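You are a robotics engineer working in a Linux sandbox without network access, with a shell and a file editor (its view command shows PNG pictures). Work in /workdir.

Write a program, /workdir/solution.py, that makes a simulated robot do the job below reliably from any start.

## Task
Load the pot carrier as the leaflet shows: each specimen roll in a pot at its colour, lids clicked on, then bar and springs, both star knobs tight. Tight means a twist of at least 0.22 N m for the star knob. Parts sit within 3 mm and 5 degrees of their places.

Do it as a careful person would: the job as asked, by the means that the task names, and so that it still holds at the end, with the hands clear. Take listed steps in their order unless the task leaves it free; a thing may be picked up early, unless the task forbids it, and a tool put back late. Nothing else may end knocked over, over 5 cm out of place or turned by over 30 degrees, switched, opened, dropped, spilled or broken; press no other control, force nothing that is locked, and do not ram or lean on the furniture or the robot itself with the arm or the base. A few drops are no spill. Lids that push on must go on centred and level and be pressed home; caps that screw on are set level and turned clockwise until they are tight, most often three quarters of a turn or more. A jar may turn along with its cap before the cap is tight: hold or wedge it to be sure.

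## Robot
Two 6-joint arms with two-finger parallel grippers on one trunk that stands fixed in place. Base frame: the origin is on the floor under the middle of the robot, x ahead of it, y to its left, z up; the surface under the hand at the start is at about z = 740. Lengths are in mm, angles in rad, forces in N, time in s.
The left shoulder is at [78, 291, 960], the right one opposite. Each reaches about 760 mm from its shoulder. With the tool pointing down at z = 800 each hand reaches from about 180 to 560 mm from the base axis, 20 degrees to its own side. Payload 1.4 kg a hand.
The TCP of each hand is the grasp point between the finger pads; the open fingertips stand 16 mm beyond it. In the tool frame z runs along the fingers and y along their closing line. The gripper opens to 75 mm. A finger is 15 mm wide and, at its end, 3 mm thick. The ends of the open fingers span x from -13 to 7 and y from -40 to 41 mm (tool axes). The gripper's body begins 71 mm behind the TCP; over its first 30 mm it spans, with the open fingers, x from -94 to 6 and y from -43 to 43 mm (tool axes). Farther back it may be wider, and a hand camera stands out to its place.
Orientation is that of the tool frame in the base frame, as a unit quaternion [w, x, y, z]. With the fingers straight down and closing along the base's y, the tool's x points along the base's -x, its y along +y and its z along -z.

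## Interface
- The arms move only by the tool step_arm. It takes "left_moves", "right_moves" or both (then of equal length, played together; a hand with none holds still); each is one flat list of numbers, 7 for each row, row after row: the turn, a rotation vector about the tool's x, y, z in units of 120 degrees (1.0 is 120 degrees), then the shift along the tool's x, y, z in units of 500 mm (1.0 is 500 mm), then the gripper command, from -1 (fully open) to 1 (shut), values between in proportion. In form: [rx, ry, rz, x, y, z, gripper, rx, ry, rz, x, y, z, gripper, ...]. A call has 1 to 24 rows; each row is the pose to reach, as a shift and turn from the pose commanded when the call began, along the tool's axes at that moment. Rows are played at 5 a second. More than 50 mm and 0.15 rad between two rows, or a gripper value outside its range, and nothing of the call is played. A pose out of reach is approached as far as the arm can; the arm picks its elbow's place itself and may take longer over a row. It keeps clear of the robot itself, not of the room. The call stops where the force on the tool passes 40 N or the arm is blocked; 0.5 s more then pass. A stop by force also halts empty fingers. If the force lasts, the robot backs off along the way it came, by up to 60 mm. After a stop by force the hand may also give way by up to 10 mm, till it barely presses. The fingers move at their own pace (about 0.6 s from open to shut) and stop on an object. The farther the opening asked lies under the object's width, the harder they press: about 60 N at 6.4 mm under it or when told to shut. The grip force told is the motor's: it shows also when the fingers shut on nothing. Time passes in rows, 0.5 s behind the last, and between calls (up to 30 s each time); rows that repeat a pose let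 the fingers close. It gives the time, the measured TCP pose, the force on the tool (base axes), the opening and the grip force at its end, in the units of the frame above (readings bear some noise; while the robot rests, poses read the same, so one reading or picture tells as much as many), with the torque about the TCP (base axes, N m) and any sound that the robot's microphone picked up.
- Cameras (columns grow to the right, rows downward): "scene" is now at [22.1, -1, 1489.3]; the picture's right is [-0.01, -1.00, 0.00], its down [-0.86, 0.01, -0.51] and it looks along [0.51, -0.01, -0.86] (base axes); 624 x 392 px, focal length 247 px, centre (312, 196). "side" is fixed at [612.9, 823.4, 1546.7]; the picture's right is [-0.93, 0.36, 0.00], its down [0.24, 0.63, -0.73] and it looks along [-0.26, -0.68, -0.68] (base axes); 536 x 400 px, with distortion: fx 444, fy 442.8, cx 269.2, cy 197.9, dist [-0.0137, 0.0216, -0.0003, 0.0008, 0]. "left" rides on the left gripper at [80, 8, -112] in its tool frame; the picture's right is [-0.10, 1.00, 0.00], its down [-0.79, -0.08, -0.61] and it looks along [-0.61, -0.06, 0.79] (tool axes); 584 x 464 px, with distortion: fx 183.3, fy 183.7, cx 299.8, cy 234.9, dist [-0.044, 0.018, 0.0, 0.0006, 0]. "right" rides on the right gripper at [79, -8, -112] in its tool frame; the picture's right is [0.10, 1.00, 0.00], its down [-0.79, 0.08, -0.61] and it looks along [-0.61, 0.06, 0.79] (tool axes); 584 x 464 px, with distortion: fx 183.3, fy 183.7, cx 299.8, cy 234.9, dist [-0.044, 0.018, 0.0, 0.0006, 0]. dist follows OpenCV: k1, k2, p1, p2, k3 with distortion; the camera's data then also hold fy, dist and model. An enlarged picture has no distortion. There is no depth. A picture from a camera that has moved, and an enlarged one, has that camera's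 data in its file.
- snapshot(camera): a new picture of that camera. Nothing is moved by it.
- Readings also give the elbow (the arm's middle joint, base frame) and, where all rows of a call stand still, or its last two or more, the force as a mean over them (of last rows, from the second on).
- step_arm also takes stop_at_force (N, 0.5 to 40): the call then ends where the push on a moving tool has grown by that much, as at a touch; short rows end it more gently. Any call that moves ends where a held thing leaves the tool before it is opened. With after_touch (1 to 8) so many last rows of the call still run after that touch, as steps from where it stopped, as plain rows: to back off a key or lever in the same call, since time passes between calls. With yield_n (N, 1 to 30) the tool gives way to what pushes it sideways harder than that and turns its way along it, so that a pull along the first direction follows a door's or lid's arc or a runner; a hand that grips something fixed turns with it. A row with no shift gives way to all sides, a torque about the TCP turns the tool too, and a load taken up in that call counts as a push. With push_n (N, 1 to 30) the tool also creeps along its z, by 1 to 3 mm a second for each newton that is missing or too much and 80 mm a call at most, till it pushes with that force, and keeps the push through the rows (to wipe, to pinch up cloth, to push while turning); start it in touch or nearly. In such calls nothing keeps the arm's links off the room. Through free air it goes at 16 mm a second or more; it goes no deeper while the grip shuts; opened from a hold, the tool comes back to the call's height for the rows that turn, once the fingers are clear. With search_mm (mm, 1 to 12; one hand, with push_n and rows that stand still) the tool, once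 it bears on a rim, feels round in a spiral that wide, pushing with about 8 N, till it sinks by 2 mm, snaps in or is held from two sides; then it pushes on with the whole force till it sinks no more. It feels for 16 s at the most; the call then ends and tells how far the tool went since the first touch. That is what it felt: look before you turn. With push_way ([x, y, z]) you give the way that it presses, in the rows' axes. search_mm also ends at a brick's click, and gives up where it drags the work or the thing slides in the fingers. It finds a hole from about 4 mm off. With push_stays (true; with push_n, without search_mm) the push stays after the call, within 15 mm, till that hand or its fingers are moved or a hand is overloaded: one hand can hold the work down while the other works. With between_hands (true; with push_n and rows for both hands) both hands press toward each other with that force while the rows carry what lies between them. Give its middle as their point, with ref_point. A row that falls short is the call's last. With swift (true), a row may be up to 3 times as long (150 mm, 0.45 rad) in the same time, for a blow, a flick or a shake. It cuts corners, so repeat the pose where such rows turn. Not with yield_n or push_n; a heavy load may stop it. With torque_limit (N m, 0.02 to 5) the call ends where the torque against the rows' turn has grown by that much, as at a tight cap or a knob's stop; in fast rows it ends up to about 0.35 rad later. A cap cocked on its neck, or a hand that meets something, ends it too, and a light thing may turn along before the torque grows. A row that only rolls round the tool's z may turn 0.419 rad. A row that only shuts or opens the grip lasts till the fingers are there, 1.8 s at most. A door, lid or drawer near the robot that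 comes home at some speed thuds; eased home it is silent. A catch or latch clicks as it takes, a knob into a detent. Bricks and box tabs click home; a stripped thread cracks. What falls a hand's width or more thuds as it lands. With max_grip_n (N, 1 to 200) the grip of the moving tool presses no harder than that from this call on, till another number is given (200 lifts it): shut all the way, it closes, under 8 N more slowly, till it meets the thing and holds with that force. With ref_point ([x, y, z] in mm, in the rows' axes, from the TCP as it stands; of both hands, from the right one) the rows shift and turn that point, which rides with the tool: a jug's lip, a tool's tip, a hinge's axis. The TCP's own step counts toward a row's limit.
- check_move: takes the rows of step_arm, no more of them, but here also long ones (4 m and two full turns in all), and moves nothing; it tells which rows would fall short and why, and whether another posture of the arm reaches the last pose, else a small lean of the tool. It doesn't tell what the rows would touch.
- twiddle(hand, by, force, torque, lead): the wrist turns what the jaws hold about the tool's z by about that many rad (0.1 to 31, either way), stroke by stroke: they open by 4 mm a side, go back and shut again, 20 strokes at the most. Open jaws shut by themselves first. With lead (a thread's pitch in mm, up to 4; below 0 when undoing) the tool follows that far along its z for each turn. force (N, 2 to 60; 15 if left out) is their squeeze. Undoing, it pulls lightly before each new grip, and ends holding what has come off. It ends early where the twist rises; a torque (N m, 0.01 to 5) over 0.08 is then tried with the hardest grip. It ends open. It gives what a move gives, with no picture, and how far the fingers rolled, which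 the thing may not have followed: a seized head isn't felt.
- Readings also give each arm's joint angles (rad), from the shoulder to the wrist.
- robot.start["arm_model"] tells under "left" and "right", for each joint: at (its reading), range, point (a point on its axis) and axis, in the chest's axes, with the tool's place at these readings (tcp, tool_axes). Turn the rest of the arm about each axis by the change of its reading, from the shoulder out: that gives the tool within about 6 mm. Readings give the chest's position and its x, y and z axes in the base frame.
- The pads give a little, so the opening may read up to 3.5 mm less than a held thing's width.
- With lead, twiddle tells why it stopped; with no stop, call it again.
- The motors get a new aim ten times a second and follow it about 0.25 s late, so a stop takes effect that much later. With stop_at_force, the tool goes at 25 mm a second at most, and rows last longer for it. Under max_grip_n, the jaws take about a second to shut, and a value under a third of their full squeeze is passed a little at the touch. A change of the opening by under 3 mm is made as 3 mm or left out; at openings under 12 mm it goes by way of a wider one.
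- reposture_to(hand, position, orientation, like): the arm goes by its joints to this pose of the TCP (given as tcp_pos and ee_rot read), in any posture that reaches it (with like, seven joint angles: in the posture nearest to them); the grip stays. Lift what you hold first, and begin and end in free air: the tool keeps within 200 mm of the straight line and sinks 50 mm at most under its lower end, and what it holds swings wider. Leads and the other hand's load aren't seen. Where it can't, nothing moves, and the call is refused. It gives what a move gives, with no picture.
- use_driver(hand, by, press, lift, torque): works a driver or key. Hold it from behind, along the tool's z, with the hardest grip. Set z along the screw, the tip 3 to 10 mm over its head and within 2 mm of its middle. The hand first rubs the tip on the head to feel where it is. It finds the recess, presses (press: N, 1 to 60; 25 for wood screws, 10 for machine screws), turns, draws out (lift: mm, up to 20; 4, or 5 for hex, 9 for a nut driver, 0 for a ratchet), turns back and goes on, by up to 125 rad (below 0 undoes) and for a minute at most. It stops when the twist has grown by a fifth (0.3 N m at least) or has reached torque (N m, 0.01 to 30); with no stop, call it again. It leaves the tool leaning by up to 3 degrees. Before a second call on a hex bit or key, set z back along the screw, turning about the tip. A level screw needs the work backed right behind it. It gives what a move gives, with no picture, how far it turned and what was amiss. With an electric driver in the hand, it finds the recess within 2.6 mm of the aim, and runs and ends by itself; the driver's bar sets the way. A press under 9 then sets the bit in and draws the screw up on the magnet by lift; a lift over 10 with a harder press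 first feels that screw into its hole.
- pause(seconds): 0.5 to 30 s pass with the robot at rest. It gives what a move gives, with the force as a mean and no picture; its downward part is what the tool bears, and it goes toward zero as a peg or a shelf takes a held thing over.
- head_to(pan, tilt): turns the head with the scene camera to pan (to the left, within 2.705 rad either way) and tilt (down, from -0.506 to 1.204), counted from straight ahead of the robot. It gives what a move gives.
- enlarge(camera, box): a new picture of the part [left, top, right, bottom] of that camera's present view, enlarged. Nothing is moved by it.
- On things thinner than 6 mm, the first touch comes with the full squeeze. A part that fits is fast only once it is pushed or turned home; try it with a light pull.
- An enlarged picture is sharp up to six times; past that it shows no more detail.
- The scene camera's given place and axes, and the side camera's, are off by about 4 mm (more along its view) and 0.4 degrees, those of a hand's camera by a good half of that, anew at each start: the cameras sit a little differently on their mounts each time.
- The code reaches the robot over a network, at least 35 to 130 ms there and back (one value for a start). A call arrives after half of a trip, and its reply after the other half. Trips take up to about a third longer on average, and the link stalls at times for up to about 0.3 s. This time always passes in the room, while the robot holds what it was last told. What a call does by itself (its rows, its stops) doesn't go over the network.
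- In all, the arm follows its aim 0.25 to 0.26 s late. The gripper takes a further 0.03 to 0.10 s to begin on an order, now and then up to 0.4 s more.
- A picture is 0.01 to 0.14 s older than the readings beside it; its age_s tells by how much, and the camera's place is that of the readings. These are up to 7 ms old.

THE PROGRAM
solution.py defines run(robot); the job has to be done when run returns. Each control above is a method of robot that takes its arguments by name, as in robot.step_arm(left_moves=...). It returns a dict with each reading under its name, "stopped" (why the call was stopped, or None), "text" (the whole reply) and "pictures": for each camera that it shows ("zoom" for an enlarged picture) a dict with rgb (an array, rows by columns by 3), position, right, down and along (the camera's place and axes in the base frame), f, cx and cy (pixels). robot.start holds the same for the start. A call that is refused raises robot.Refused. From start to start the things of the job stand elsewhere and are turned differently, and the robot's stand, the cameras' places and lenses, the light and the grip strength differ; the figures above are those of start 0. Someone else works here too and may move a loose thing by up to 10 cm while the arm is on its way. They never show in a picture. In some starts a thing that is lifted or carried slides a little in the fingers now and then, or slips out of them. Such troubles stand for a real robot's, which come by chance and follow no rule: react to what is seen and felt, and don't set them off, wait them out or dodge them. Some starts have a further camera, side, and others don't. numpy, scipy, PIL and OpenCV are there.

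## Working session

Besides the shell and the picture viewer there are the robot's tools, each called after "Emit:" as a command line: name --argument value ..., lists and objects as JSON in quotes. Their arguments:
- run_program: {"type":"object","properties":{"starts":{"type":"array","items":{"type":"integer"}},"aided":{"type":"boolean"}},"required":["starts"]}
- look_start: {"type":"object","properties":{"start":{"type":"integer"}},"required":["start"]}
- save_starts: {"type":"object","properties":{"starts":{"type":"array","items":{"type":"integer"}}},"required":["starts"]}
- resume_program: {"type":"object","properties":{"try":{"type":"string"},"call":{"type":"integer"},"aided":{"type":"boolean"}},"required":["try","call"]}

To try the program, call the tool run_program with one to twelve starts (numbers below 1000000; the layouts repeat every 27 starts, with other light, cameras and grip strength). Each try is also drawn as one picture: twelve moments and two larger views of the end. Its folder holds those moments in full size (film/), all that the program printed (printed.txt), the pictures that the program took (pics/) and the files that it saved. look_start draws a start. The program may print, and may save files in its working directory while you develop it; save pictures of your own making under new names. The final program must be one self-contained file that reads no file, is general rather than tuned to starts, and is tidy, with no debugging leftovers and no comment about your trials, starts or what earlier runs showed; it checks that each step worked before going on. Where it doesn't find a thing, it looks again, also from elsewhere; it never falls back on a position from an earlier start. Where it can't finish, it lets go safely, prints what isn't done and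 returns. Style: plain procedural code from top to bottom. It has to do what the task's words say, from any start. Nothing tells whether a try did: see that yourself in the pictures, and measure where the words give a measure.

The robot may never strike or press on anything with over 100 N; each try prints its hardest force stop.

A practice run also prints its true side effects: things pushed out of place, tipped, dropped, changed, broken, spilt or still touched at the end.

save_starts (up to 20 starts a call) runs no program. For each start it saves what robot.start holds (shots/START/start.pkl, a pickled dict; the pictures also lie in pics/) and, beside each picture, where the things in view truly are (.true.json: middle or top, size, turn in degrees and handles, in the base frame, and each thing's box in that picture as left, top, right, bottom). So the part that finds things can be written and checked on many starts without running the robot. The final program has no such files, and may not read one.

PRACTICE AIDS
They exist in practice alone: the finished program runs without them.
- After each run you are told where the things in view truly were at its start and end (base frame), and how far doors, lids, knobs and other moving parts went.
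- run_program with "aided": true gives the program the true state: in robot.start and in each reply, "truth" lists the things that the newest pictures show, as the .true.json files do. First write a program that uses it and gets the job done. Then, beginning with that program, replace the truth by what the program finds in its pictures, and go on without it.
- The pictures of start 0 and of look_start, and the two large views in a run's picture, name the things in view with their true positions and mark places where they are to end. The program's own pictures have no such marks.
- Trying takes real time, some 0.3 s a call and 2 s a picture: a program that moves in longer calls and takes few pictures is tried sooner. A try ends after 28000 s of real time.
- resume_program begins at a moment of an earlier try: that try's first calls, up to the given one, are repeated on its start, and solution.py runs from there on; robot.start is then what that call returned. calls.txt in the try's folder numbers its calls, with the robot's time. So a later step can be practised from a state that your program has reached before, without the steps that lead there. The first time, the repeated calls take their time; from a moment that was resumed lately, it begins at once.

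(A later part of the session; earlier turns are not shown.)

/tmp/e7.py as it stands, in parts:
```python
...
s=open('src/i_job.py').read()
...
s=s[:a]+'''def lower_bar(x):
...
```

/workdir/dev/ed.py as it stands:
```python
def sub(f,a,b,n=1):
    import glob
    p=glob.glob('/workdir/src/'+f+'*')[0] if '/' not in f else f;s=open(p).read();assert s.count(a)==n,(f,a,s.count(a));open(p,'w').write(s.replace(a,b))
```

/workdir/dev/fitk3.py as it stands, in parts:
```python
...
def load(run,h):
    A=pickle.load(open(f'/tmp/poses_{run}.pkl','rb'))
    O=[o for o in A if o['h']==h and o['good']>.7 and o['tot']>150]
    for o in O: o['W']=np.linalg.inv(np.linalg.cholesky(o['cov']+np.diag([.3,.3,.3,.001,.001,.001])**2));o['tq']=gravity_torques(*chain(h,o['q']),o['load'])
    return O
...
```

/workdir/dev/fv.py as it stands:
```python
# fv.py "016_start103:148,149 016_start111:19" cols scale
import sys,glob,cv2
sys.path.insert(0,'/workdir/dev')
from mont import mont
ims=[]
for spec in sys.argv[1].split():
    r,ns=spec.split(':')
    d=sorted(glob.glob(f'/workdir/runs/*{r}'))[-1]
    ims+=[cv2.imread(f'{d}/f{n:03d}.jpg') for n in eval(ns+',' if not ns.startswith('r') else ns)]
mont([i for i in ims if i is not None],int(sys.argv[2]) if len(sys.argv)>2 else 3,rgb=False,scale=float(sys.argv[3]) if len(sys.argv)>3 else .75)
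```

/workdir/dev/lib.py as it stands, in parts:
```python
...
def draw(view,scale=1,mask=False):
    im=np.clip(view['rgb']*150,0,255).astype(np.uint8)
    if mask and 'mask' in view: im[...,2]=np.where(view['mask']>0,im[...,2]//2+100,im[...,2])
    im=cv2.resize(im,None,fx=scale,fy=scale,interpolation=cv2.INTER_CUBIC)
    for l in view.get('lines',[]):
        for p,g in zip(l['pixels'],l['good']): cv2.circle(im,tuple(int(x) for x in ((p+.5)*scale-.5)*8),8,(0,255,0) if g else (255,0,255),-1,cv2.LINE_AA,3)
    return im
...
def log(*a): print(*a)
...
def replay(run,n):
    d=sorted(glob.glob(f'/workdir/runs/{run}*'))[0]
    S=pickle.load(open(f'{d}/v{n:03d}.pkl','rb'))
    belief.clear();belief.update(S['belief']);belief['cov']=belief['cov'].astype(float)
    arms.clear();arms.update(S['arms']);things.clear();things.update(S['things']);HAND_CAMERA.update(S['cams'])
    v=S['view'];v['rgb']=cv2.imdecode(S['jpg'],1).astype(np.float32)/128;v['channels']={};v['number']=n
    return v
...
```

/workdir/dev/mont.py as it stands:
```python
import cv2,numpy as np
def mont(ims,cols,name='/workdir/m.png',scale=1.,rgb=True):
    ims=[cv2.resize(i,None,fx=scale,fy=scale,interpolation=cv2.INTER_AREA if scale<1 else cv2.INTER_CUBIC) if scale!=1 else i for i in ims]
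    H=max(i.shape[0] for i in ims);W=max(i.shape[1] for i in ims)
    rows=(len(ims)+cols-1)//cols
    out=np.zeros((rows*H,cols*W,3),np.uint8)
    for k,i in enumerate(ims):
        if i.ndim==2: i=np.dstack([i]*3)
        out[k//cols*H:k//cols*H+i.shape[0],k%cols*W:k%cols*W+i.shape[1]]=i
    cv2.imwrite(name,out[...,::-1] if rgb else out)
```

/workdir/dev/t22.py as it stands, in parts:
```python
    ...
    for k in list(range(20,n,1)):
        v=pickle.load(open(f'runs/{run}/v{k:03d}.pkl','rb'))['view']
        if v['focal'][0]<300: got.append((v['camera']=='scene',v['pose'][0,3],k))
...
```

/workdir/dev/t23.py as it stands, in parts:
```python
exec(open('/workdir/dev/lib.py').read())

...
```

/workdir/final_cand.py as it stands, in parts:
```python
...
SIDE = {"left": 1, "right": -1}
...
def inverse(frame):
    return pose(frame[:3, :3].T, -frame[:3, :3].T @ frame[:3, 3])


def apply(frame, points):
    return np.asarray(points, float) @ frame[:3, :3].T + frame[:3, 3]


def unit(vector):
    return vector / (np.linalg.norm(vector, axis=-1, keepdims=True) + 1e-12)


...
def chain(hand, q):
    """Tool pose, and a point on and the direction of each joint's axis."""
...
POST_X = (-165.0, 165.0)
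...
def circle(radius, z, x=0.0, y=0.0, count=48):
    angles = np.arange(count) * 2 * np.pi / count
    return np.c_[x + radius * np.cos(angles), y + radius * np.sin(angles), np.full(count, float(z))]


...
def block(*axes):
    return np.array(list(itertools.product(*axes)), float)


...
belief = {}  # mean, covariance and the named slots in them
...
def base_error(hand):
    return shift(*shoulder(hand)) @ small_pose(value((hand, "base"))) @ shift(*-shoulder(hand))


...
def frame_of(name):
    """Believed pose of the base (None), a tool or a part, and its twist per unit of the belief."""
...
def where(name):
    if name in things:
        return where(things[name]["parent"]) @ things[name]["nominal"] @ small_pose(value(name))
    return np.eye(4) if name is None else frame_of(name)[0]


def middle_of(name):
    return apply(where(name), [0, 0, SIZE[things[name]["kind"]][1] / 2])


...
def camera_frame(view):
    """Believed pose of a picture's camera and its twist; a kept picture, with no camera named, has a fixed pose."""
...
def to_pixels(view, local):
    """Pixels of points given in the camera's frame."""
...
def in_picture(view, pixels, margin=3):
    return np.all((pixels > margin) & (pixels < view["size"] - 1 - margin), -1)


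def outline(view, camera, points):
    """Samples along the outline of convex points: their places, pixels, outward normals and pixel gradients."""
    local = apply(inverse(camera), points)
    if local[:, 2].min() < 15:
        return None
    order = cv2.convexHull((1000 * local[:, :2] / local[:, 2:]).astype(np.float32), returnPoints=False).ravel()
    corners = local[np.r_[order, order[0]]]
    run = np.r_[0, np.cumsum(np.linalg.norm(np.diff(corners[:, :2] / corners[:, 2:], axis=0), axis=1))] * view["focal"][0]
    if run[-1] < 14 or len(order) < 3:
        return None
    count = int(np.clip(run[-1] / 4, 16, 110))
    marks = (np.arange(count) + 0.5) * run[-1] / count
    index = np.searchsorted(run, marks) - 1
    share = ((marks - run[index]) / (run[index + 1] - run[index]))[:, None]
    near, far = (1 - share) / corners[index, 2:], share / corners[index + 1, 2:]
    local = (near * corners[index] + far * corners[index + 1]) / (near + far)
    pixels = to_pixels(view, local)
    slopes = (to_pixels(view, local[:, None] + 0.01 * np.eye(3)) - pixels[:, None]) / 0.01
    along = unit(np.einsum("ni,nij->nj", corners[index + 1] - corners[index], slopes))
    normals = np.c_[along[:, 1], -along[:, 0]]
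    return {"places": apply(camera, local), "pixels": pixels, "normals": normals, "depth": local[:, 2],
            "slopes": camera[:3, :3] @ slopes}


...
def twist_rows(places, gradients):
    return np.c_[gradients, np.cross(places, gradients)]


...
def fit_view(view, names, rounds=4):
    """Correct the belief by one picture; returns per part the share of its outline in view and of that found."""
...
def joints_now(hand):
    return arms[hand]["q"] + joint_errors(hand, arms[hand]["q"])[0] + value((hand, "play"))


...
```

```bash
cd /workdir; cp final_cand.py solution.py; for s in 221 222; do echo "=== $s"; grep -B7 "MISHAP" runs/033_start$s/log.txt | grep -v "settle" | cut -c1-260; done; grep "placed.*roll" runs/033_start222/log.txt
```

```text
=== 221
   look 52 {'pot 4': (1.0, 1.0)}
placed pot 4 True [ 0.06 -0.57  0.  ] [0. 0. 0.] 138.7
checkpoint load_pot108 138.7 cpu 23 rss 260
fetch pot 1 [535.17 334.93 780.  ] 0 2.89 left [ 0. 10.] (array([418.6 , 191.92, 740.  ]), array([0., 0., 1.]))
   way 0.52 [[563.0, -136.0, 854.0], [488.0, -161.0, 1034.0], [-67.0, -517.0, 1039.0], [-67.0, -517.0, 1003.0]]
   way 0.5 [[-66.0, 517.0, 1002.0], [-66.0, 517.0, 1009.0], [460.0, 322.0, 1000.0], [538.0, 327.0, 872.0]]
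   look 54 {'pot 1': (1.0, 0.0)}
MISHAP the pot 1 is not where it was 174.5 {'call': 44, 'pic': 54} 
--
   low way [31, 31, 31, 31, 31, 31, 31, 37, 43, 43, 43, 43, 31, 31, 31, 40, 63, 87, 113, 123, 129, 129]
   look 213 {'lid 1': (0.7, 0.03), 'pot 4': (0.69, 0.49)}
   in hand [0.7  0.03] [0. 0. 0.] [0. 0. 0.]
   refit lid 1 stay -0.2 best 0.21 (array([-0.31, -0.04, -9.3 ]), array([0.03, 4.38, 0.  ]))
   look 215 {'lid 1': (0.82, 0.89), 'pot 2': (1.0, 0.55), 'pot 4': (0.69, 0.55)}
   in hand [0.82 0.89] [ 0.03 -0.01 -0.1 ] [0.01 0.25 0.  ]
MISHAP the right hand does not get to its place 963.0 {'call': 319, 'pic': 215} 
   low way [126, 126, 99, 72, 50, 44, 43, 43, 48, 59, 59, 59, 42, 42, 41, 41, 41, 40, 47, 47]
   look 217 {'lid 1': (0.84, 0.11)}
   in hand [0.84 0.11] [-0.06 -0.01 -1.03] [ 0.01 -0.35  0.  ]
   refit lid 1 stay -0.12 best 0.07 (array([ 2.49, -0.  ,  3.63]), array([  0.  , -17.84,   0.  ]))
   look 219 {'lid 1': (0.75, 0.89)}
   in hand [0.75 0.89] [0.17 0.   0.17] [ 0.   -1.35  0.  ]
   call 547 t 986.8 right 3 {} F [-6.6, 2.6, 1.4] M [0.05, -0.07, -0.03] w 52.1 26.8 stopped in row 1 (right hand): the arm was blocked; the commanded pose is now the measured one []
MISHAP the right arm has met something 986.8 {'call': 328, 'pic': 219} 
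--
fetch lid 4 [ 666.31 -209.91  748.  ] 0 inf None None False
   drag plan 3.83 (array([ 31.65, -94.86,   0.  ]), 'behind', 19, 'tilt', np.float64(50.0), array([ -2.,  63., -13., -91.,  31., -60.]))
   way 0.73 [[561.0, -98.0, 873.0], [525.0, -113.0, 1016.0], [639.0, -198.0, 1015.0], [637.0, -198.0, 850.0]]
   look 276 {'lid 4': (0.48, 0.87)}
   head 278 {}
   look 280 {}
   head 282 {}
MISHAP the lid 4 is not where it was 1246.0 {'call': 461, 'pic': 282} 
=== 222
   look 46 {'carrier': (0.75, 0.58), 'lid 2': (0.67, 0.29), 'pot 1': (1.0, 0.61), 'knob 1': (1.0, 0.59)}
   call 76 t 142.7 left 6 {'max_grip_n': 45} F [-0.6, 0.4, 0.9] M [-0.01, 0.02, -0.01] w 45.5 44.2 None []
   yaw 0 0.0
   low way [92, 109, 132, 155, 155, 148, 123, 100, 101, 106, 106, 106, 97, 92, 92, 92, 93, 106, 106, 106, 106, 106, 122, 122, 120, 120]
   call 78 t 146.8 left 24 {} F [1.9, -0.2, -0.5] M [-0.02, 0.01, 0.0] w 14.2 0.0 stopped in row 7 (left hand): the held thing left the tool; the commanded pose is now the measured one []
MISHAP the left arm was stopped on its way (stopped in row 7 (left hand): the held thing left the tool; the commanded pose is now the measured one) 146.8 {'call': 32, 'pic': 46} 
--
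   look 79 {'pot 4': (1.0, 0.64)}
placed pot 4 True [0.01 0.24 0.  ] [0. 0. 0.] 264.2
checkpoint load_pot108 264.2 cpu 38 rss 345
fetch pot 2 [588.8  349.58 780.  ] 0 0.35 left [ 0. 25.] False
   way 0.44 [[462.0, -86.0, 855.0], [463.0, -86.0, 873.0], [553.0, 351.0, 870.0], [553.0, 351.0, 866.0]]
   look 81 {'pot 2': (1.0, 0.99), 'pot 3': (1.0, 0.0)}
   head 83 {'green roll': (1.0, 0.58), 'pot 3': (1.0, 0.0)}
MISHAP something seems to have moved: pot 3 273.9 {'call': 74, 'pic': 83} 
--
   look 136 {'pot 1': (1.0, 0.96)}
   look 138 {'pot 1': (1.0, 0.95)}
   call 274 t 451.2 left 6 {'max_grip_n': 45} F [-0.9, -0.4, 0.3] M [0.03, -0.1, 0.0] w 44.9 45.2 None []
   low way [54, 87, 88, 89, 89, 89, 89, 89, 89, 89, 89, 89]
   call 276 t 455.3 left 24 {} F [0.0, 1.2, 1.4] M [-0.01, 0.04, 0.03] w 0.0 10.2 stopped in row 6 (left hand): the held thing left the tool; the commanded pose is now the measured one []
MISHAP the left arm was stopped on its way (stopped in row 6 (left hand): the held thing left the tool; the commanded pose is now the measured one) 455.3 {'call': 138, 'pic': 138} 
--
   call 306 t 517.2 left 6 {'max_grip_n': 45} F [-0.8, 0.1, -0.4] M [-0.01, -0.05, 0.0] w 45.1 43.3 None []
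   low way [53, 85, 86, 87, 88, 90, 90, 90, 90, 90, 90]
   call 309 t 527.0 left 10 {} F [-1.9, 3.9, 1.9] M [0.01, 0.08, 0.04] w 45.1 43.3 None ['the left forearm leant on something, up to 22 N']
   look 159 {'pot 1': (0.75, 0.91)}
   in hand [0.75 0.91] [-0.12  0.06  1.19] [-0.17  0.75  0.  ]
   call 312 t 530.0 left 9 {} F [-2.4, 3.7, 4.7] M [0.07, 0.26, 0.0] w 45.1 43.2 None ['the left forearm leant on something, up to 30 N']
   call 313 t 531.1 left 8 {} F [0.0, -0.5, -1.2] M [0.0, 0.03, 0.03] w 45.1 43.1 stopped in row 3 (left hand): the arm was blocked (forearm on something outside); the commanded pose is now the measured one ['the left forearm leant on something, up to 30 N']
MISHAP the left arm has met something 531.1 {'call': 154, 'pic': 159} 
placed red roll red 0.25 708.0
placed yellow roll yellow 0.27 788.2
placed green roll green 0.2 866.4
placed blue roll blue 0.31 1042.3
```

```bash
cd /workdir && awk '/^bar plan/,/^checkpoint seat_bar/' runs/033_start218/log.txt | grep -v "call \|settle\|  way\|low way" | cut -c1-170 | head -90
```

```text
bar plan 0.6 ('left', array([ 0., 12.,  0.]))
   look 226 {'bar': (0.42, 1.0)}
   head 228 {}
   look 230 {}
   look 232 {}
   look 234 {}
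   head 236 {'bar': (0.28, 1.0)}
   head 238 {'bar': (0.41, 1.0)}
   in hand [0.28 1.  ] [ 0.84 -0.03 -0.09] [ 0.02 -0.12 -0.16]
   look 240 {}
   head 242 {'bar': (0.3, 1.0)}
   head 244 {'bar': (0.41, 1.0)}
   in hand [0.3 1. ] [ 0.92 -0.03 -0.26] [ 0.04 -0.09 -0.14]
   look 246 {}
   head 248 {'bar': (0.31, 1.0)}
   head 250 {'bar': (0.4, 1.0)}
   in hand [0.31 1.  ] [ 0.78 -0.02 -0.23] [ 0.04 -0.15 -0.12]
   look 252 {}
   head 254 {'bar': (0.3, 1.0)}
   head 256 {'bar': (0.4, 1.0)}
   in hand [0.3 1. ] [ 0.74 -0.01 -0.35] [ 0.05 -0.17 -0.13]
   peck 0 10.0 [0.32 1.07 5.35]
   down [0.17 0.65 1.82]
   look 258 {}
   head 260 {'bar': (0.29, 0.66)}
   head 262 {'bar': (0.41, 1.0)}
   in hand [0.29 0.66] [ 0.65 -0.01 -0.39] [ 0.05  1.72 -0.11]
   refit bar stay 0.57 best 0.5 False
MISHAP the bar has not caught both posts 976.9 {'call': 423, 'pic': 262} 
   look 264 {'lid 1': (0.93, 0.54)}
   head 266 {}
   head 268 {}
   in hand [0. 0.] [ 0.66 -0.01 -0.36] [ 0.05  1.73 -0.11]
   refit bar stay 0.06 best 0.0 False
   look 270 {}
bar plan 0.82 ('left', array([ 0., 32.,  0.]))
   look 279 {}
   head 281 {}
   head 283 {}
   look 285 {}
   head 287 {}
   look 288 {}
   look 289 {}
   head 291 {'bar': (0.35, 1.0)}
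   head 293 {'bar': (0.46, 1.0)}
   in hand [0.35 1.  ] [ 0.79 -0.01 -0.5 ] [ 0.09 -0.42 -0.19]
   look 294 {}
   head 296 {'bar': (0.36, 1.0)}
   head 298 {'bar': (0.45, 1.0)}
   in hand [0.36 1.  ] [ 0.91  0.01 -0.5 ] [ 0.15 -0.43 -0.18]
   look 299 {}
   head 301 {'bar': (0.36, 1.0)}
   head 303 {'bar': (0.45, 1.0)}
   in hand [0.36 1.  ] [ 0.94  0.04 -0.57] [ 0.19 -0.41 -0.18]
   peck 0 10.0 [0.32 0.17 3.89]
   down [0.45 0.96 1.47]
   look 304 {}
   head 306 {'bar': (0.35, 1.0)}
   head 308 {'bar': (0.45, 1.0)}
   in hand [0.35 1.  ] [ 1.07  0.05 -0.37] [ 0.2   1.72 -0.24]
MISHAP the bar has not caught both posts 1068.5 {'call': 459, 'pic': 308} 
   look 309 {}
   head 311 {}
   head 313 {}
   in hand [0. 0.] [ 1.05  0.05 -0.36] [ 0.2   1.73 -0.23]
   refit bar stay 0.06 best 0.0 False
   look 315 {'bar': (1.0, 1.0)}
bar plan 0.82 ('right', array([180.,  32.,   0.]))
   look 324 {}
   head 326 {}
   head 328 {}
   look 330 {'bar': (1.0, 1.0)}
   look 331 {}
   look 333 {'bar': (1.0, 0.62)}
   head 335 {'bar': (0.44, 1.0)}
   head 337 {'bar': (0.39, 1.0)}
   in hand [0.39 1.  ] [ 0.58 -0.05 -0.4 ] [-0.05 -0.19 -0.06]
   look 339 {'bar': (1.0, 0.94)}
   head 341 {'bar': (0.43, 1.0)}
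   head 343 {'bar': (0.38, 1.0)}
   in hand [0.38 1.  ] [ 0.54 -0.06 -0.5 ] [-0.11 -0.1  -0.1 ]
   peck 0 10.0 [0.59 0.51 3.21]
   down [ 0.14 -0.67 -4.86]
   look 345 {'bar': (0.69, 0.82)}
   head 347 {'bar': (0.42, 1.0)}
   head 349 {'bar': (0.35, 1.0)}
   in hand [0.35 1.  ] [ 0.59 -0.05 -0.77] [-0.19 -0.03 -0.08]
   bar down 4.134353164764548 27.6 [-0.9, -0.6, -4.3]
checkpoint load_bar0 1180.8 cpu 108 rss 252
   head 351 {}
```

```bash
cd /workdir; grep -c "leant\|hardest press" runs/02[678]_*/log.txt runs/033_*/log.txt | grep -v ":0"; grep -h -o "the [a-z ]* leant on [a-z ]*, up to [0-9]* N" runs/02[678]_*/log.txt runs/033_*/log.txt | sort | uniq -c; sed -n '/MISHAP.*455.3/,/placed pot 1/p' runs/033_start222/log.txt | grep -v "settle" | cut -c1-220 | head -60
```

```text
runs/026_start77/log.txt:623
runs/033_start222/log.txt:3
      1 the left forearm leant on something, up to 22 N
      2 the left forearm leant on something, up to 30 N
      1 the left wrist leant on something, up to 13 N
      1 the left wrist leant on something, up to 28 N
      1 the left wrist leant on something, up to 44 N
      1 the left wrist leant on something, up to 5 N
MISHAP the left arm was stopped on its way (stopped in row 6 (left hand): the held thing left the tool; the commanded pose is now the measured one) 455.3 {'call': 138, 'pic': 138} 
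   way 0.5 [[403.0, 361.0, 829.0], [405.0, 362.0, 990.0], [-67.0, 517.0, 1003.0], [-67.0, 517.0, 1003.0]]
  found pot 1 (array([403.51, 362.33, 763.  ]), 90) [484.14 365.42 824.74]
  inspect [403.51 362.33 763.  ]
   way 0.47 [[-66.0, 519.0, 1003.0], [-66.0, 519.0, 1003.0], [352.0, 308.0, 934.0], [352.0, 308.0, 916.0]]
   way 0.46 [[351.0, 308.0, 916.0], [351.0, 308.0, 916.0], [334.0, 407.0, 916.0], [334.0, 407.0, 916.0]]
  found pot 1 (array([403.6 , 362.67, 763.  ]), 90) [443.02 368.6  763.  ]
fetch pot 1 [403.6  362.67 763.  ] 90 7.79 left [-1. 40.] (array([380.8 , 327.92, 740.  ]), array([0., 0., 1.]))
   way 0.43 [[333.0, 408.0, 915.0], [333.0, 408.0, 915.0], [335.0, 357.0, 852.0], [335.0, 357.0, 852.0]]
   look 151 {'green roll': (1.0, 0.44), 'pot 1': (1.0, 0.95)}
   head 153 {'green roll': (1.0, 0.58)}
   look 155 {'pot 1': (1.0, 0.91)}
   look 157 {'pot 1': (1.0, 0.75)}
   call 306 t 517.2 left 6 {'max_grip_n': 45} F [-0.8, 0.1, -0.4] M [-0.01, -0.05, 0.0] w 45.1 43.3 None []
   low way [53, 85, 86, 87, 88, 90, 90, 90, 90, 90, 90]
   call 309 t 527.0 left 10 {} F [-1.9, 3.9, 1.9] M [0.01, 0.08, 0.04] w 45.1 43.3 None ['the left forearm leant on something, up to 22 N']
   look 159 {'pot 1': (0.75, 0.91)}
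   in hand [0.75 0.91] [-0.12  0.06  1.19] [-0.17  0.75  0.  ]
   call 312 t 530.0 left 9 {} F [-2.4, 3.7, 4.7] M [0.07, 0.26, 0.0] w 45.1 43.2 None ['the left forearm leant on something, up to 30 N']
   call 313 t 531.1 left 8 {} F [0.0, -0.5, -1.2] M [0.0, 0.03, 0.03] w 45.1 43.1 stopped in row 3 (left hand): the arm was blocked (forearm on something outside); the commanded pose is now the measured one ['the left fo
MISHAP the left arm has met something 531.1 {'call': 154, 'pic': 159} 
   low way [133, 122, 89]
   look 161 {'pot 1': (0.74, 0.88)}
   in hand [0.74 0.88] [-0.1   0.09  2.21] [-0.14  1.    0.  ]
   look 163 {'pot 1': (1.0, 0.89)}
   way 0.71 [[373.0, 293.0, 829.0], [375.0, 294.0, 906.0], [285.0, 188.0, 1003.0], [-67.0, 517.0, 1003.0], [-67.0, 517.0, 1003.0]]
fetch pot 1 [382.3  328.14 780.  ] 0 0.19 left [0. 5.] False
   way 0.48 [[-61.0, 520.0, 1008.0], [-61.0, 520.0, 1008.0], [366.0, 332.0, 946.0], [364.0, 331.0, 874.0]]
   look 172 {'green roll': (1.0, 0.57), 'pot 1': (1.0, 0.99)}
   head 174 {'green roll': (1.0, 0.54)}
   look 176 {'green roll': (1.0, 0.52), 'pot 1': (1.0, 0.92)}
   look 178 {'green roll': (1.0, 0.35), 'pot 1': (1.0, 0.47)}
   call 356 t 594.2 left 6 {'max_grip_n': 45} F [-0.8, -0.1, 0.0] M [0.02, -0.03, -0.01] w 45.3 44.5 None []
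   yaw -54 0.22
   low way [94, 94, 94, 94, 99, 115, 138, 157, 157, 149, 126, 122]
   look 180 {'pot 1': (0.72, 0.62)}
   in hand [0.72 0.62] [0.27 0.04 0.74] [-0.13 -1.    0.  ]
   refit pot 1 stay 0.57 best 0.55 False
   look 182 {'pot 1': (0.7, 0.66)}
   in hand [0.7  0.66] [0.33 0.03 0.93] [-0.18 -1.18  0.  ]
   refit pot 1 stay 0.56 best 0.5 False
   peck 0 18.0 [-1.24  0.44 10.51]
   down [-0.74  0.34  0.83]
   look 184 {'pot 1': (1.0, 0.77)}
placed pot 1 True [-0.45  0.51  0.  ] [0. 0. 0.] 631.3
```

```bash
cd /workdir && cat > dev/t25.py <<'E'
exec(open('/workdir/dev/lib.py').read())
v=replay('033_start222',159)
q=joints_now('left'); print(np.degrees(q)); T,P,A=chain('left',q); print(P.round(),T.round(2))
for n in things: print(n,middle_of(n).round(),end='; ')
E
python3 dev/t25.py; ls runs/033_start222/film; awk '$2>520 && $2<534' runs/033_start222/joints.txt | cut -c1-200; grep -h -B6 "leant" runs/026_start77/log.txt | grep -v "hardest press" | cut -c1-200 | head -20
```

```text
[-18.66  45.39   7.07 -21.24  40.93 -45.82]
[[  60.  300.  960.]
 [  79.  294.  960.]
 [ 257.  233. 1145.]
 [ 444.  170.  988.]
 [ 407.  183.  924.]
 [ 407.  183.  924.]] [[ -0.16   0.97  -0.16 373.22]
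 [  0.63   0.23   0.75 334.31]
 [  0.76   0.02  -0.65 850.5 ]
 [  0.     0.     0.     1.  ]]
00_0s.png
01_164s.png
02_469s.png
03_721s.png
04_1060s.png
05_1284s.png
06_1425s.png
07_1512s.png
08_1889s.png
09_2170s.png
10_2475s.png
11_2612s.png
308 524.4 1 24 0.16 -13.702 34.843 15.571 -39.402 30.191 -36.23 -13.527 34.86 16.005 -40.41 28.716 -36.32 -20.803 47.98 7.893 -26.397 40.733 -44.436 -0.021 -0.076 0.024 -0.174 0.154 0.161 -1.0 1.0 -1.
309 527.0 1 10 0.16 -20.994 47.778 7.701 -25.386 42.05 -44.369 -18.685 44.068 7.462 -23.77 40.689 -44.168 -20.803 47.98 7.893 -26.397 40.733 -44.436 -0.021 -0.076 0.024 -0.174 0.154 0.161 -1.0 1.0 -1.
312 530.0 1 9 0.16 -21.634 50.733 8.832 -29.742 40.901 -45.102 -18.79 44.18 7.949 -25.407 39.891 -45.095 -20.881 49.839 8.616 -29.785 39.736 -45.096 -0.583 1.019 0.145 -0.91 0.167 0.086 -1.0 1.0 1.0 -
313 531.1 1 8 0.16 -22.189 52.317 9.017 -30.973 40.878 -45.09 -18.457 43.491 8.507 -25.539 38.823 -45.263 -20.881 49.839 8.615 -29.79 39.756 -45.087 -1.138 2.604 0.331 -2.136 0.123 0.085 -1.0 1.0 1.0 
314 532.2 1 2 0.16 -18.567 43.191 8.411 -24.521 39.909 -45.294 -18.656 43.54 8.598 -25.432 39.499 -45.347 -18.567 43.491 8.507 -25.539 38.823 -45.263 0.0 0.0 0.0 0.0 0.0 0.0 0.0 0.0 0.0 0.0 0.0 0.0 li
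   drag plan 8.13 (array([ -73.95, -153.07,    0.  ]), 'behind', 39, 'tilt', np.float64(55.0), array([  7.,  85., -58., -80.,  12.,  54.]))
   way 0.45 [[454.0, 368.0, 867.0], [455.0, 368.0, 896.0], [756.0, 382.0, 891.0], [765.0, 383.0, 842.0]]
   look 218 {'lid 1': (1.0, 0.92)}
   head 220 {}
   look 222 {'lid 1': (1.0, 0.69)}
   settle 6 1.24
   call 565 t 861.8 left 24 {} F [9.0, 3.0, -3.1] M [0.09, -0.27, 0.07] w 0.3 0.0 None ['the left wrist leant on something, up to 28 N']
   dragged [-28.81 -39.84  28.8 ] tip [12.3  35.41  8.7 ]Traceback (most recent call last):
  File "/workdir/dev/t25.py", line 4, in <module>
    for n in things: print(n,middle_of(n).round(),end='; ')
                             ~~~~~~~~~^^^
  File "/workdir/src/c_estimate.py", line 114, in middle_of
    return apply(where(name), [0, 0, SIZE[things[name]["kind"]][1] / 2])
                                     ~~~~^^^^^^^^^^^^^^^^^^^^^^
KeyError: 'carrier'
```

```bash
cd /workdir && cat > dev/t26.py <<'E'
exec(open('/workdir/dev/lib.py').read())
import re
ims=[];cands=[]
for run in ['033_start222','033_start221','033_start212','033_start218']:
    for l in open(f'runs/{run}/log.txt'):
        m=re.match(r'   head (\d+)',l)
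        if not m: continue
        k=int(m[1]); S=pickle.load(open(f'runs/{run}/v{k:03d}.pkl','rb')); v=S['view']
        for h in SIDE:
            q=S['arms'][h]['q']; T,P,A=chain(h,q); px=to_pixels(v,apply(inverse(v['pose']),P[4:5]))
            if in_picture(v,px,70).all() and abs(q[0])<1.6:
                ray=unit(P[4]-v['pose'][:3,3]); cands.append((abs(ray@A[4]),run,k,h,v['focal'][0]))
cands=[c for c in cands if c[4]>600]; cands.sort(); print(len(cands))
for c in cands[:40:5][:6]:
    _,run,k,h,_=c; v=replay(run,k); cam=camera_frame(v)[0]; v['lines']=[]; im=draw(v); im=(255*(im/255.)**.6).astype(np.uint8)
    T,P,A=chain(h,joints_now(h)); P=apply(base_error(h),P)
    for d in range(-60,101,20):
        p=to_pixels(v,apply(inverse(cam),[P[4]+d*A[4]]))[0]; cv2.circle(im,tuple(int(a) for a in p),3,(255,0,0) if d else (0,255,0),-1)
    p=to_pixels(v,apply(inverse(cam),[P[3]]))[0]; cv2.circle(im,tuple(int(a) for a in p),3,(0,0,255),-1)
    print(c,np.degrees(joints_now(h)).round()); ims.append(im)
mont(ims,3,scale=.9)
E
timeout 550 python3 dev/t26.py
```

```text
7
(np.float64(0.08400495274482539), '033_start218', 387, 'left', np.float64(915.9)) [-66.  58. -39. -54.  -1.   1.]
(np.float64(0.21604397442576), '033_start218', 427, 'right', np.float64(915.9)) [ 38.  12.  32. -43.   1. -22.]
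```

View /workdir/m.png

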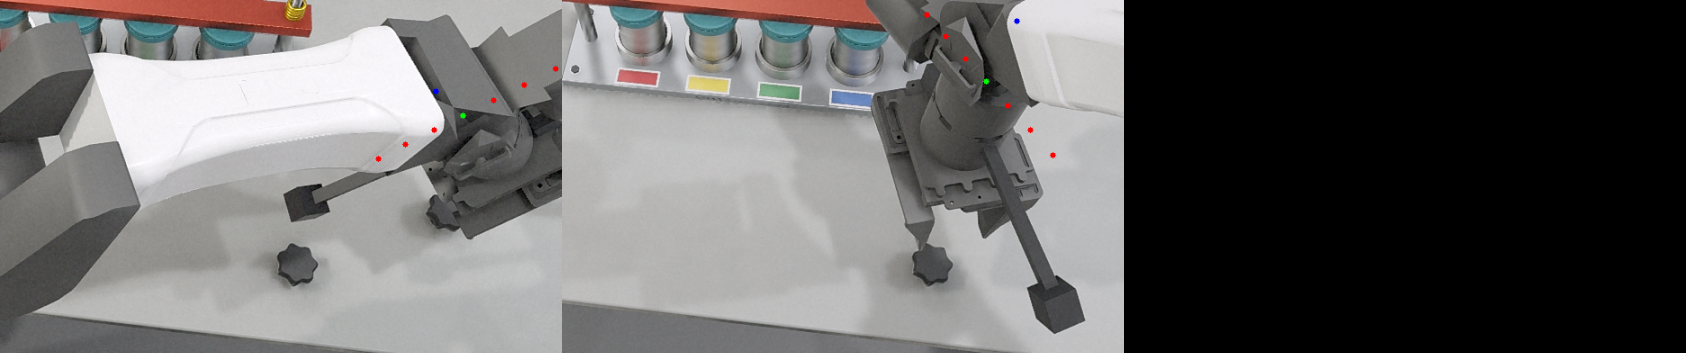

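```bash
cd /workdir && sed -i "s/\['033_start222','033_start221','033_start212','033_start218'\]/[r[5:] for r in glob.glob('runs\/033_*')]/; s/px=to_pixels(v,apply(inverse(v\['pose'\]),P\[4:5\]))/px=to_pixels(v,apply(inverse(v['pose']),[P[4],P[4]+110*A[4]]))/; s/in_picture(v,px,70)/in_picture(v,px,25)/; s/c\[4\]>600/c[4]>400/; s/cands\[:40:5\]/cands[:18:3]/; s/range(-60,101,20)/range(-60,121,20)/" dev/t26.py && timeout 550 python3 dev/t26.py
```

```text
23
(np.float64(0.056825106362716434), '033_start219', 122, 'right', np.float64(620.4)) [ 46.  38.  -4. -68.   1.   0.]
(np.float64(0.11038116051177996), '033_start221', 103, 'right', np.float64(503.3)) [ 55.  49. -26. -58.  -0.  -2.]
(np.float64(0.11450738300024328), '033_start216', 42, 'left', np.float64(509.4)) [ -4.  11.  36. -86.  -0.   0.]
(np.float64(0.13618375042314096), '033_start221', 42, 'right', np.float64(503.1)) [ 55.  45. -19. -61.  -1.  -2.]
(np.float64(0.1523200915360174), '033_start222', 65, 'left', np.float64(508.1)) [-11.  -2.  48. -80.  -1.  -1.]
(np.float64(0.21321233719699378), '033_start221', 161, 'right', np.float64(615.7)) [ 46.  57. -33. -69.  -0.  -1.]
```

View /workdir/m.png

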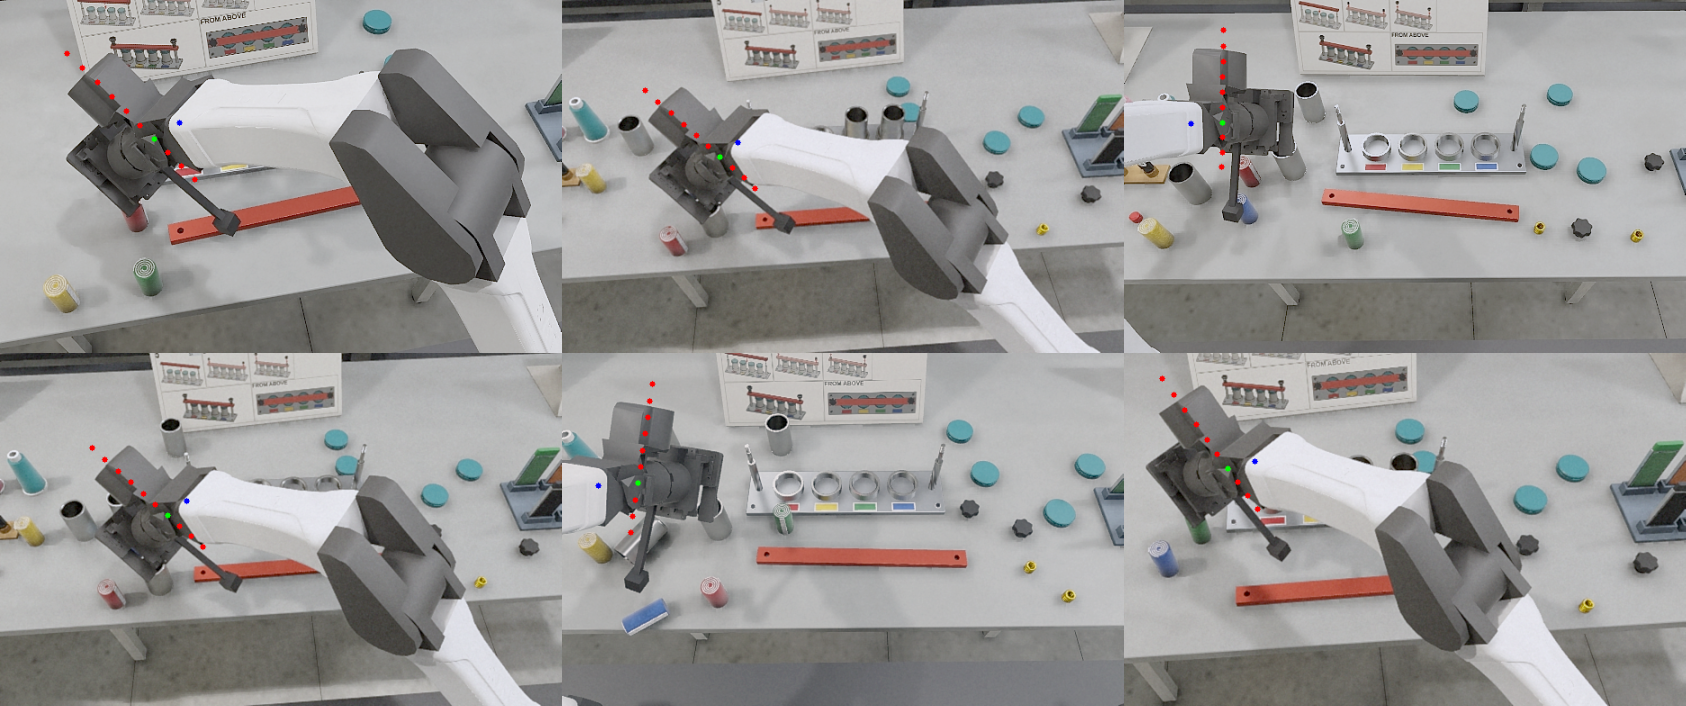

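```bash
cd /workdir && python3 dev/fv.py "033_start218:252,254,256,260,262,306" 3 0.9
```

```text
(no output)
```

View /workdir/m.png

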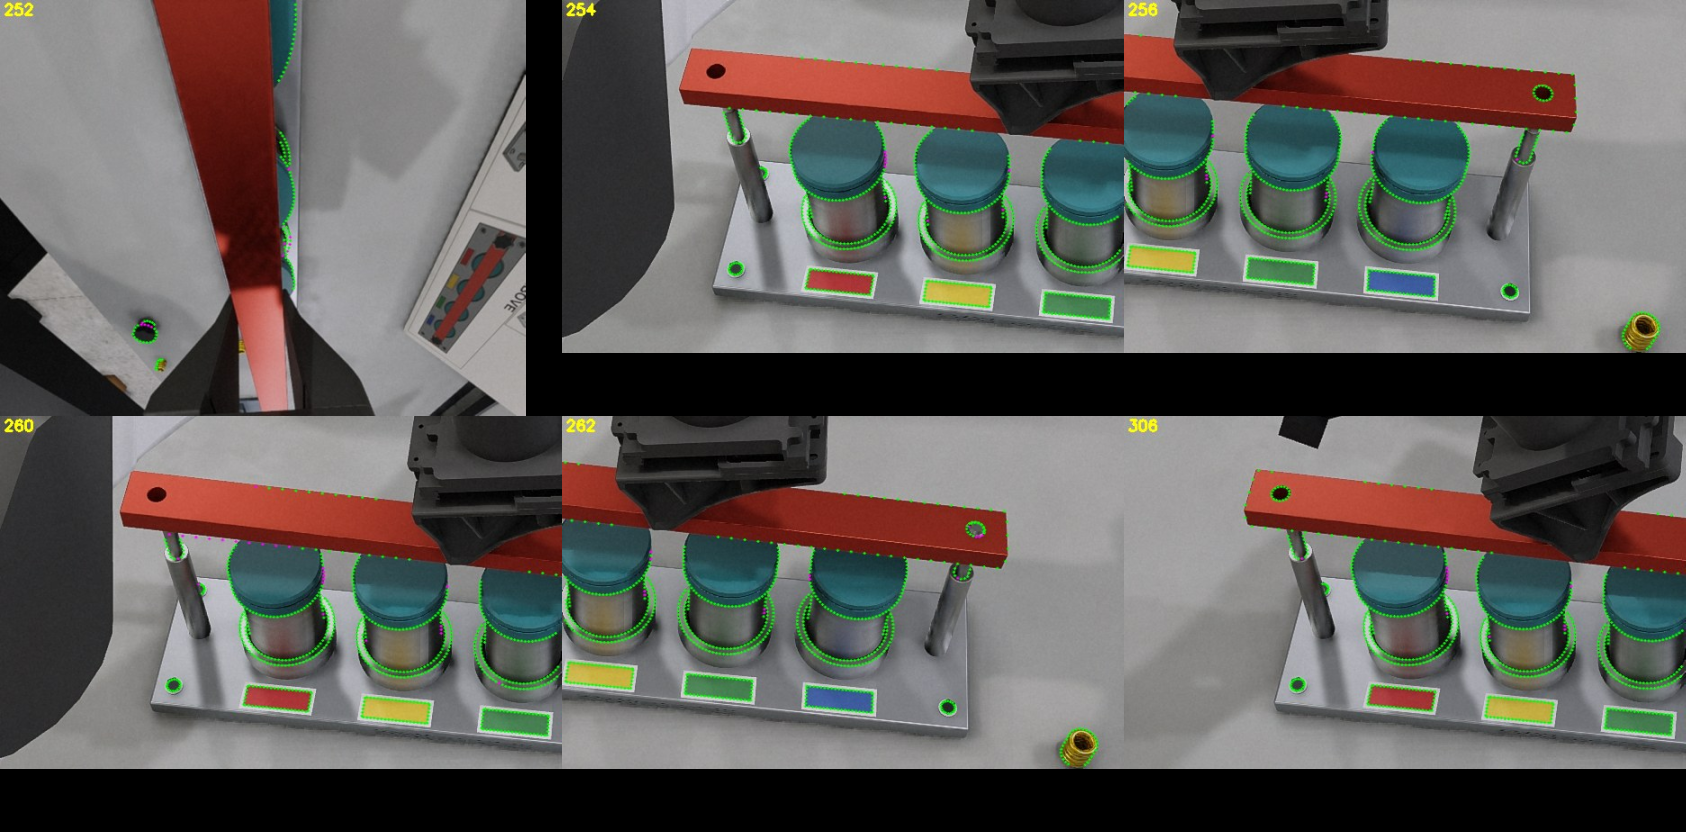

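```bash
cd /workdir && python3 - <<'E'
exec(open('dev/ed.py').read())
sub('c_estimate', """    local = apply(inverse(camera), points)
    if local[:, 2].min() < 15:
        return None
""", """    local = apply(inverse(camera), points)
    if local[:, 2].min() < 15:  # cut off what is too near to show
        near, far = local[local[:, 2] < 40], local[local[:, 2] >= 40, None]
        if len(far) == 0 or len(points) > 8:
            return None
        local = np.vstack([*far, *(far + (near - far) * (far[..., 2:] - 40) / (far - near)[..., 2:])])
""")
E
cat > dev/t27.py <<'E'
exec(open('/workdir/dev/lib.py').read())
def ends(): return apply(inverse(where('carrier'))@where('bar'),block(POST_X,[0],[0])).round(1).tolist()
def sig():
    F,R=frame_of('bar'); R=R-frame_of('carrier')[1]; out=[]
    for p in apply(F,block(POST_X,[0],[0])):
        r=twist_rows(np.tile(p,(3,1)),where('carrier')[:3,:3].T)@R; out.append(np.sqrt(np.diag(r@belief['cov']@r.T)).round(1).tolist())
    return out
ims=[]
for run,ks in eval(sys.argv[1]):
    for k in ks:
        v=replay(run,k); print(run,k,ends(),sig()); s=fit_view(v,list(things)); print('    ->',ends(),sig(),np.round(s['bar'],2)); ims.append(draw(v))
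mont(ims,3,scale=.9)
E
python3 dev/t27.py "[('033_start218',[245,251,252,298,299,338])]"
```

```text
033_start218 245 [[-166.2, -1.9, 148.7], [163.8, -0.6, 148.0]] [[0.5, 1.2, 2.2], [0.5, 1.2, 2.1]]
    -> [[-166.3, -1.8, 148.8], [163.7, -0.1, 147.7]] [[0.4, 0.4, 1.2], [0.4, 0.6, 1.4]] [0.35 1.  ]
033_start218 251 [[-166.3, -0.6, 148.3], [163.7, -1.2, 148.7]] [[0.3, 1.2, 2.1], [0.3, 1.1, 2.1]]
    -> [[-166.3, -0.6, 148.3], [163.7, -1.1, 148.5]] [[0.3, 0.4, 1.2], [0.3, 0.6, 1.4]] [0.35 1.  ]
033_start218 252 [[-166.3, -0.6, 148.3], [163.7, -1.2, 148.6]] [[0.3, 1.1, 2.1], [0.3, 1.1, 2.1]]
    -> [[-166.2, -0.7, 148.4], [163.8, -0.9, 148.4]] [[0.3, 0.4, 1.1], [0.3, 0.6, 1.3]] [0.35 1.  ]
033_start218 298 [[-165.9, -1.4, 149.7], [164.1, -1.8, 150.5]] [[0.3, 0.7, 1.0], [0.3, 0.9, 1.5]]
    -> [[-165.8, -1.6, 149.9], [164.2, -1.8, 149.9]] [[0.2, 0.6, 0.9], [0.2, 0.9, 1.3]] [0.45 1.  ]
033_start218 299 [[-165.5, -0.9, 149.5], [164.5, -1.1, 149.4]] [[0.3, 0.7, 1.6], [0.3, 1.0, 1.9]]
    -> [[-165.3, -1.2, 149.9], [164.7, -0.4, 148.9]] [[0.2, 0.4, 0.9], [0.2, 0.6, 1.1]] [0.48 0.98]
033_start218 338 [[165.6, -0.3, 147.3], [-164.4, -0.6, 148.9]] [[0.4, 0.7, 1.6], [0.4, 0.5, 1.5]]
    -> [[165.5, -0.4, 147.7], [-164.5, -0.5, 148.8]] [[0.3, 0.4, 0.9], [0.3, 0.4, 1.1]] [0.46 1.  ]
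```

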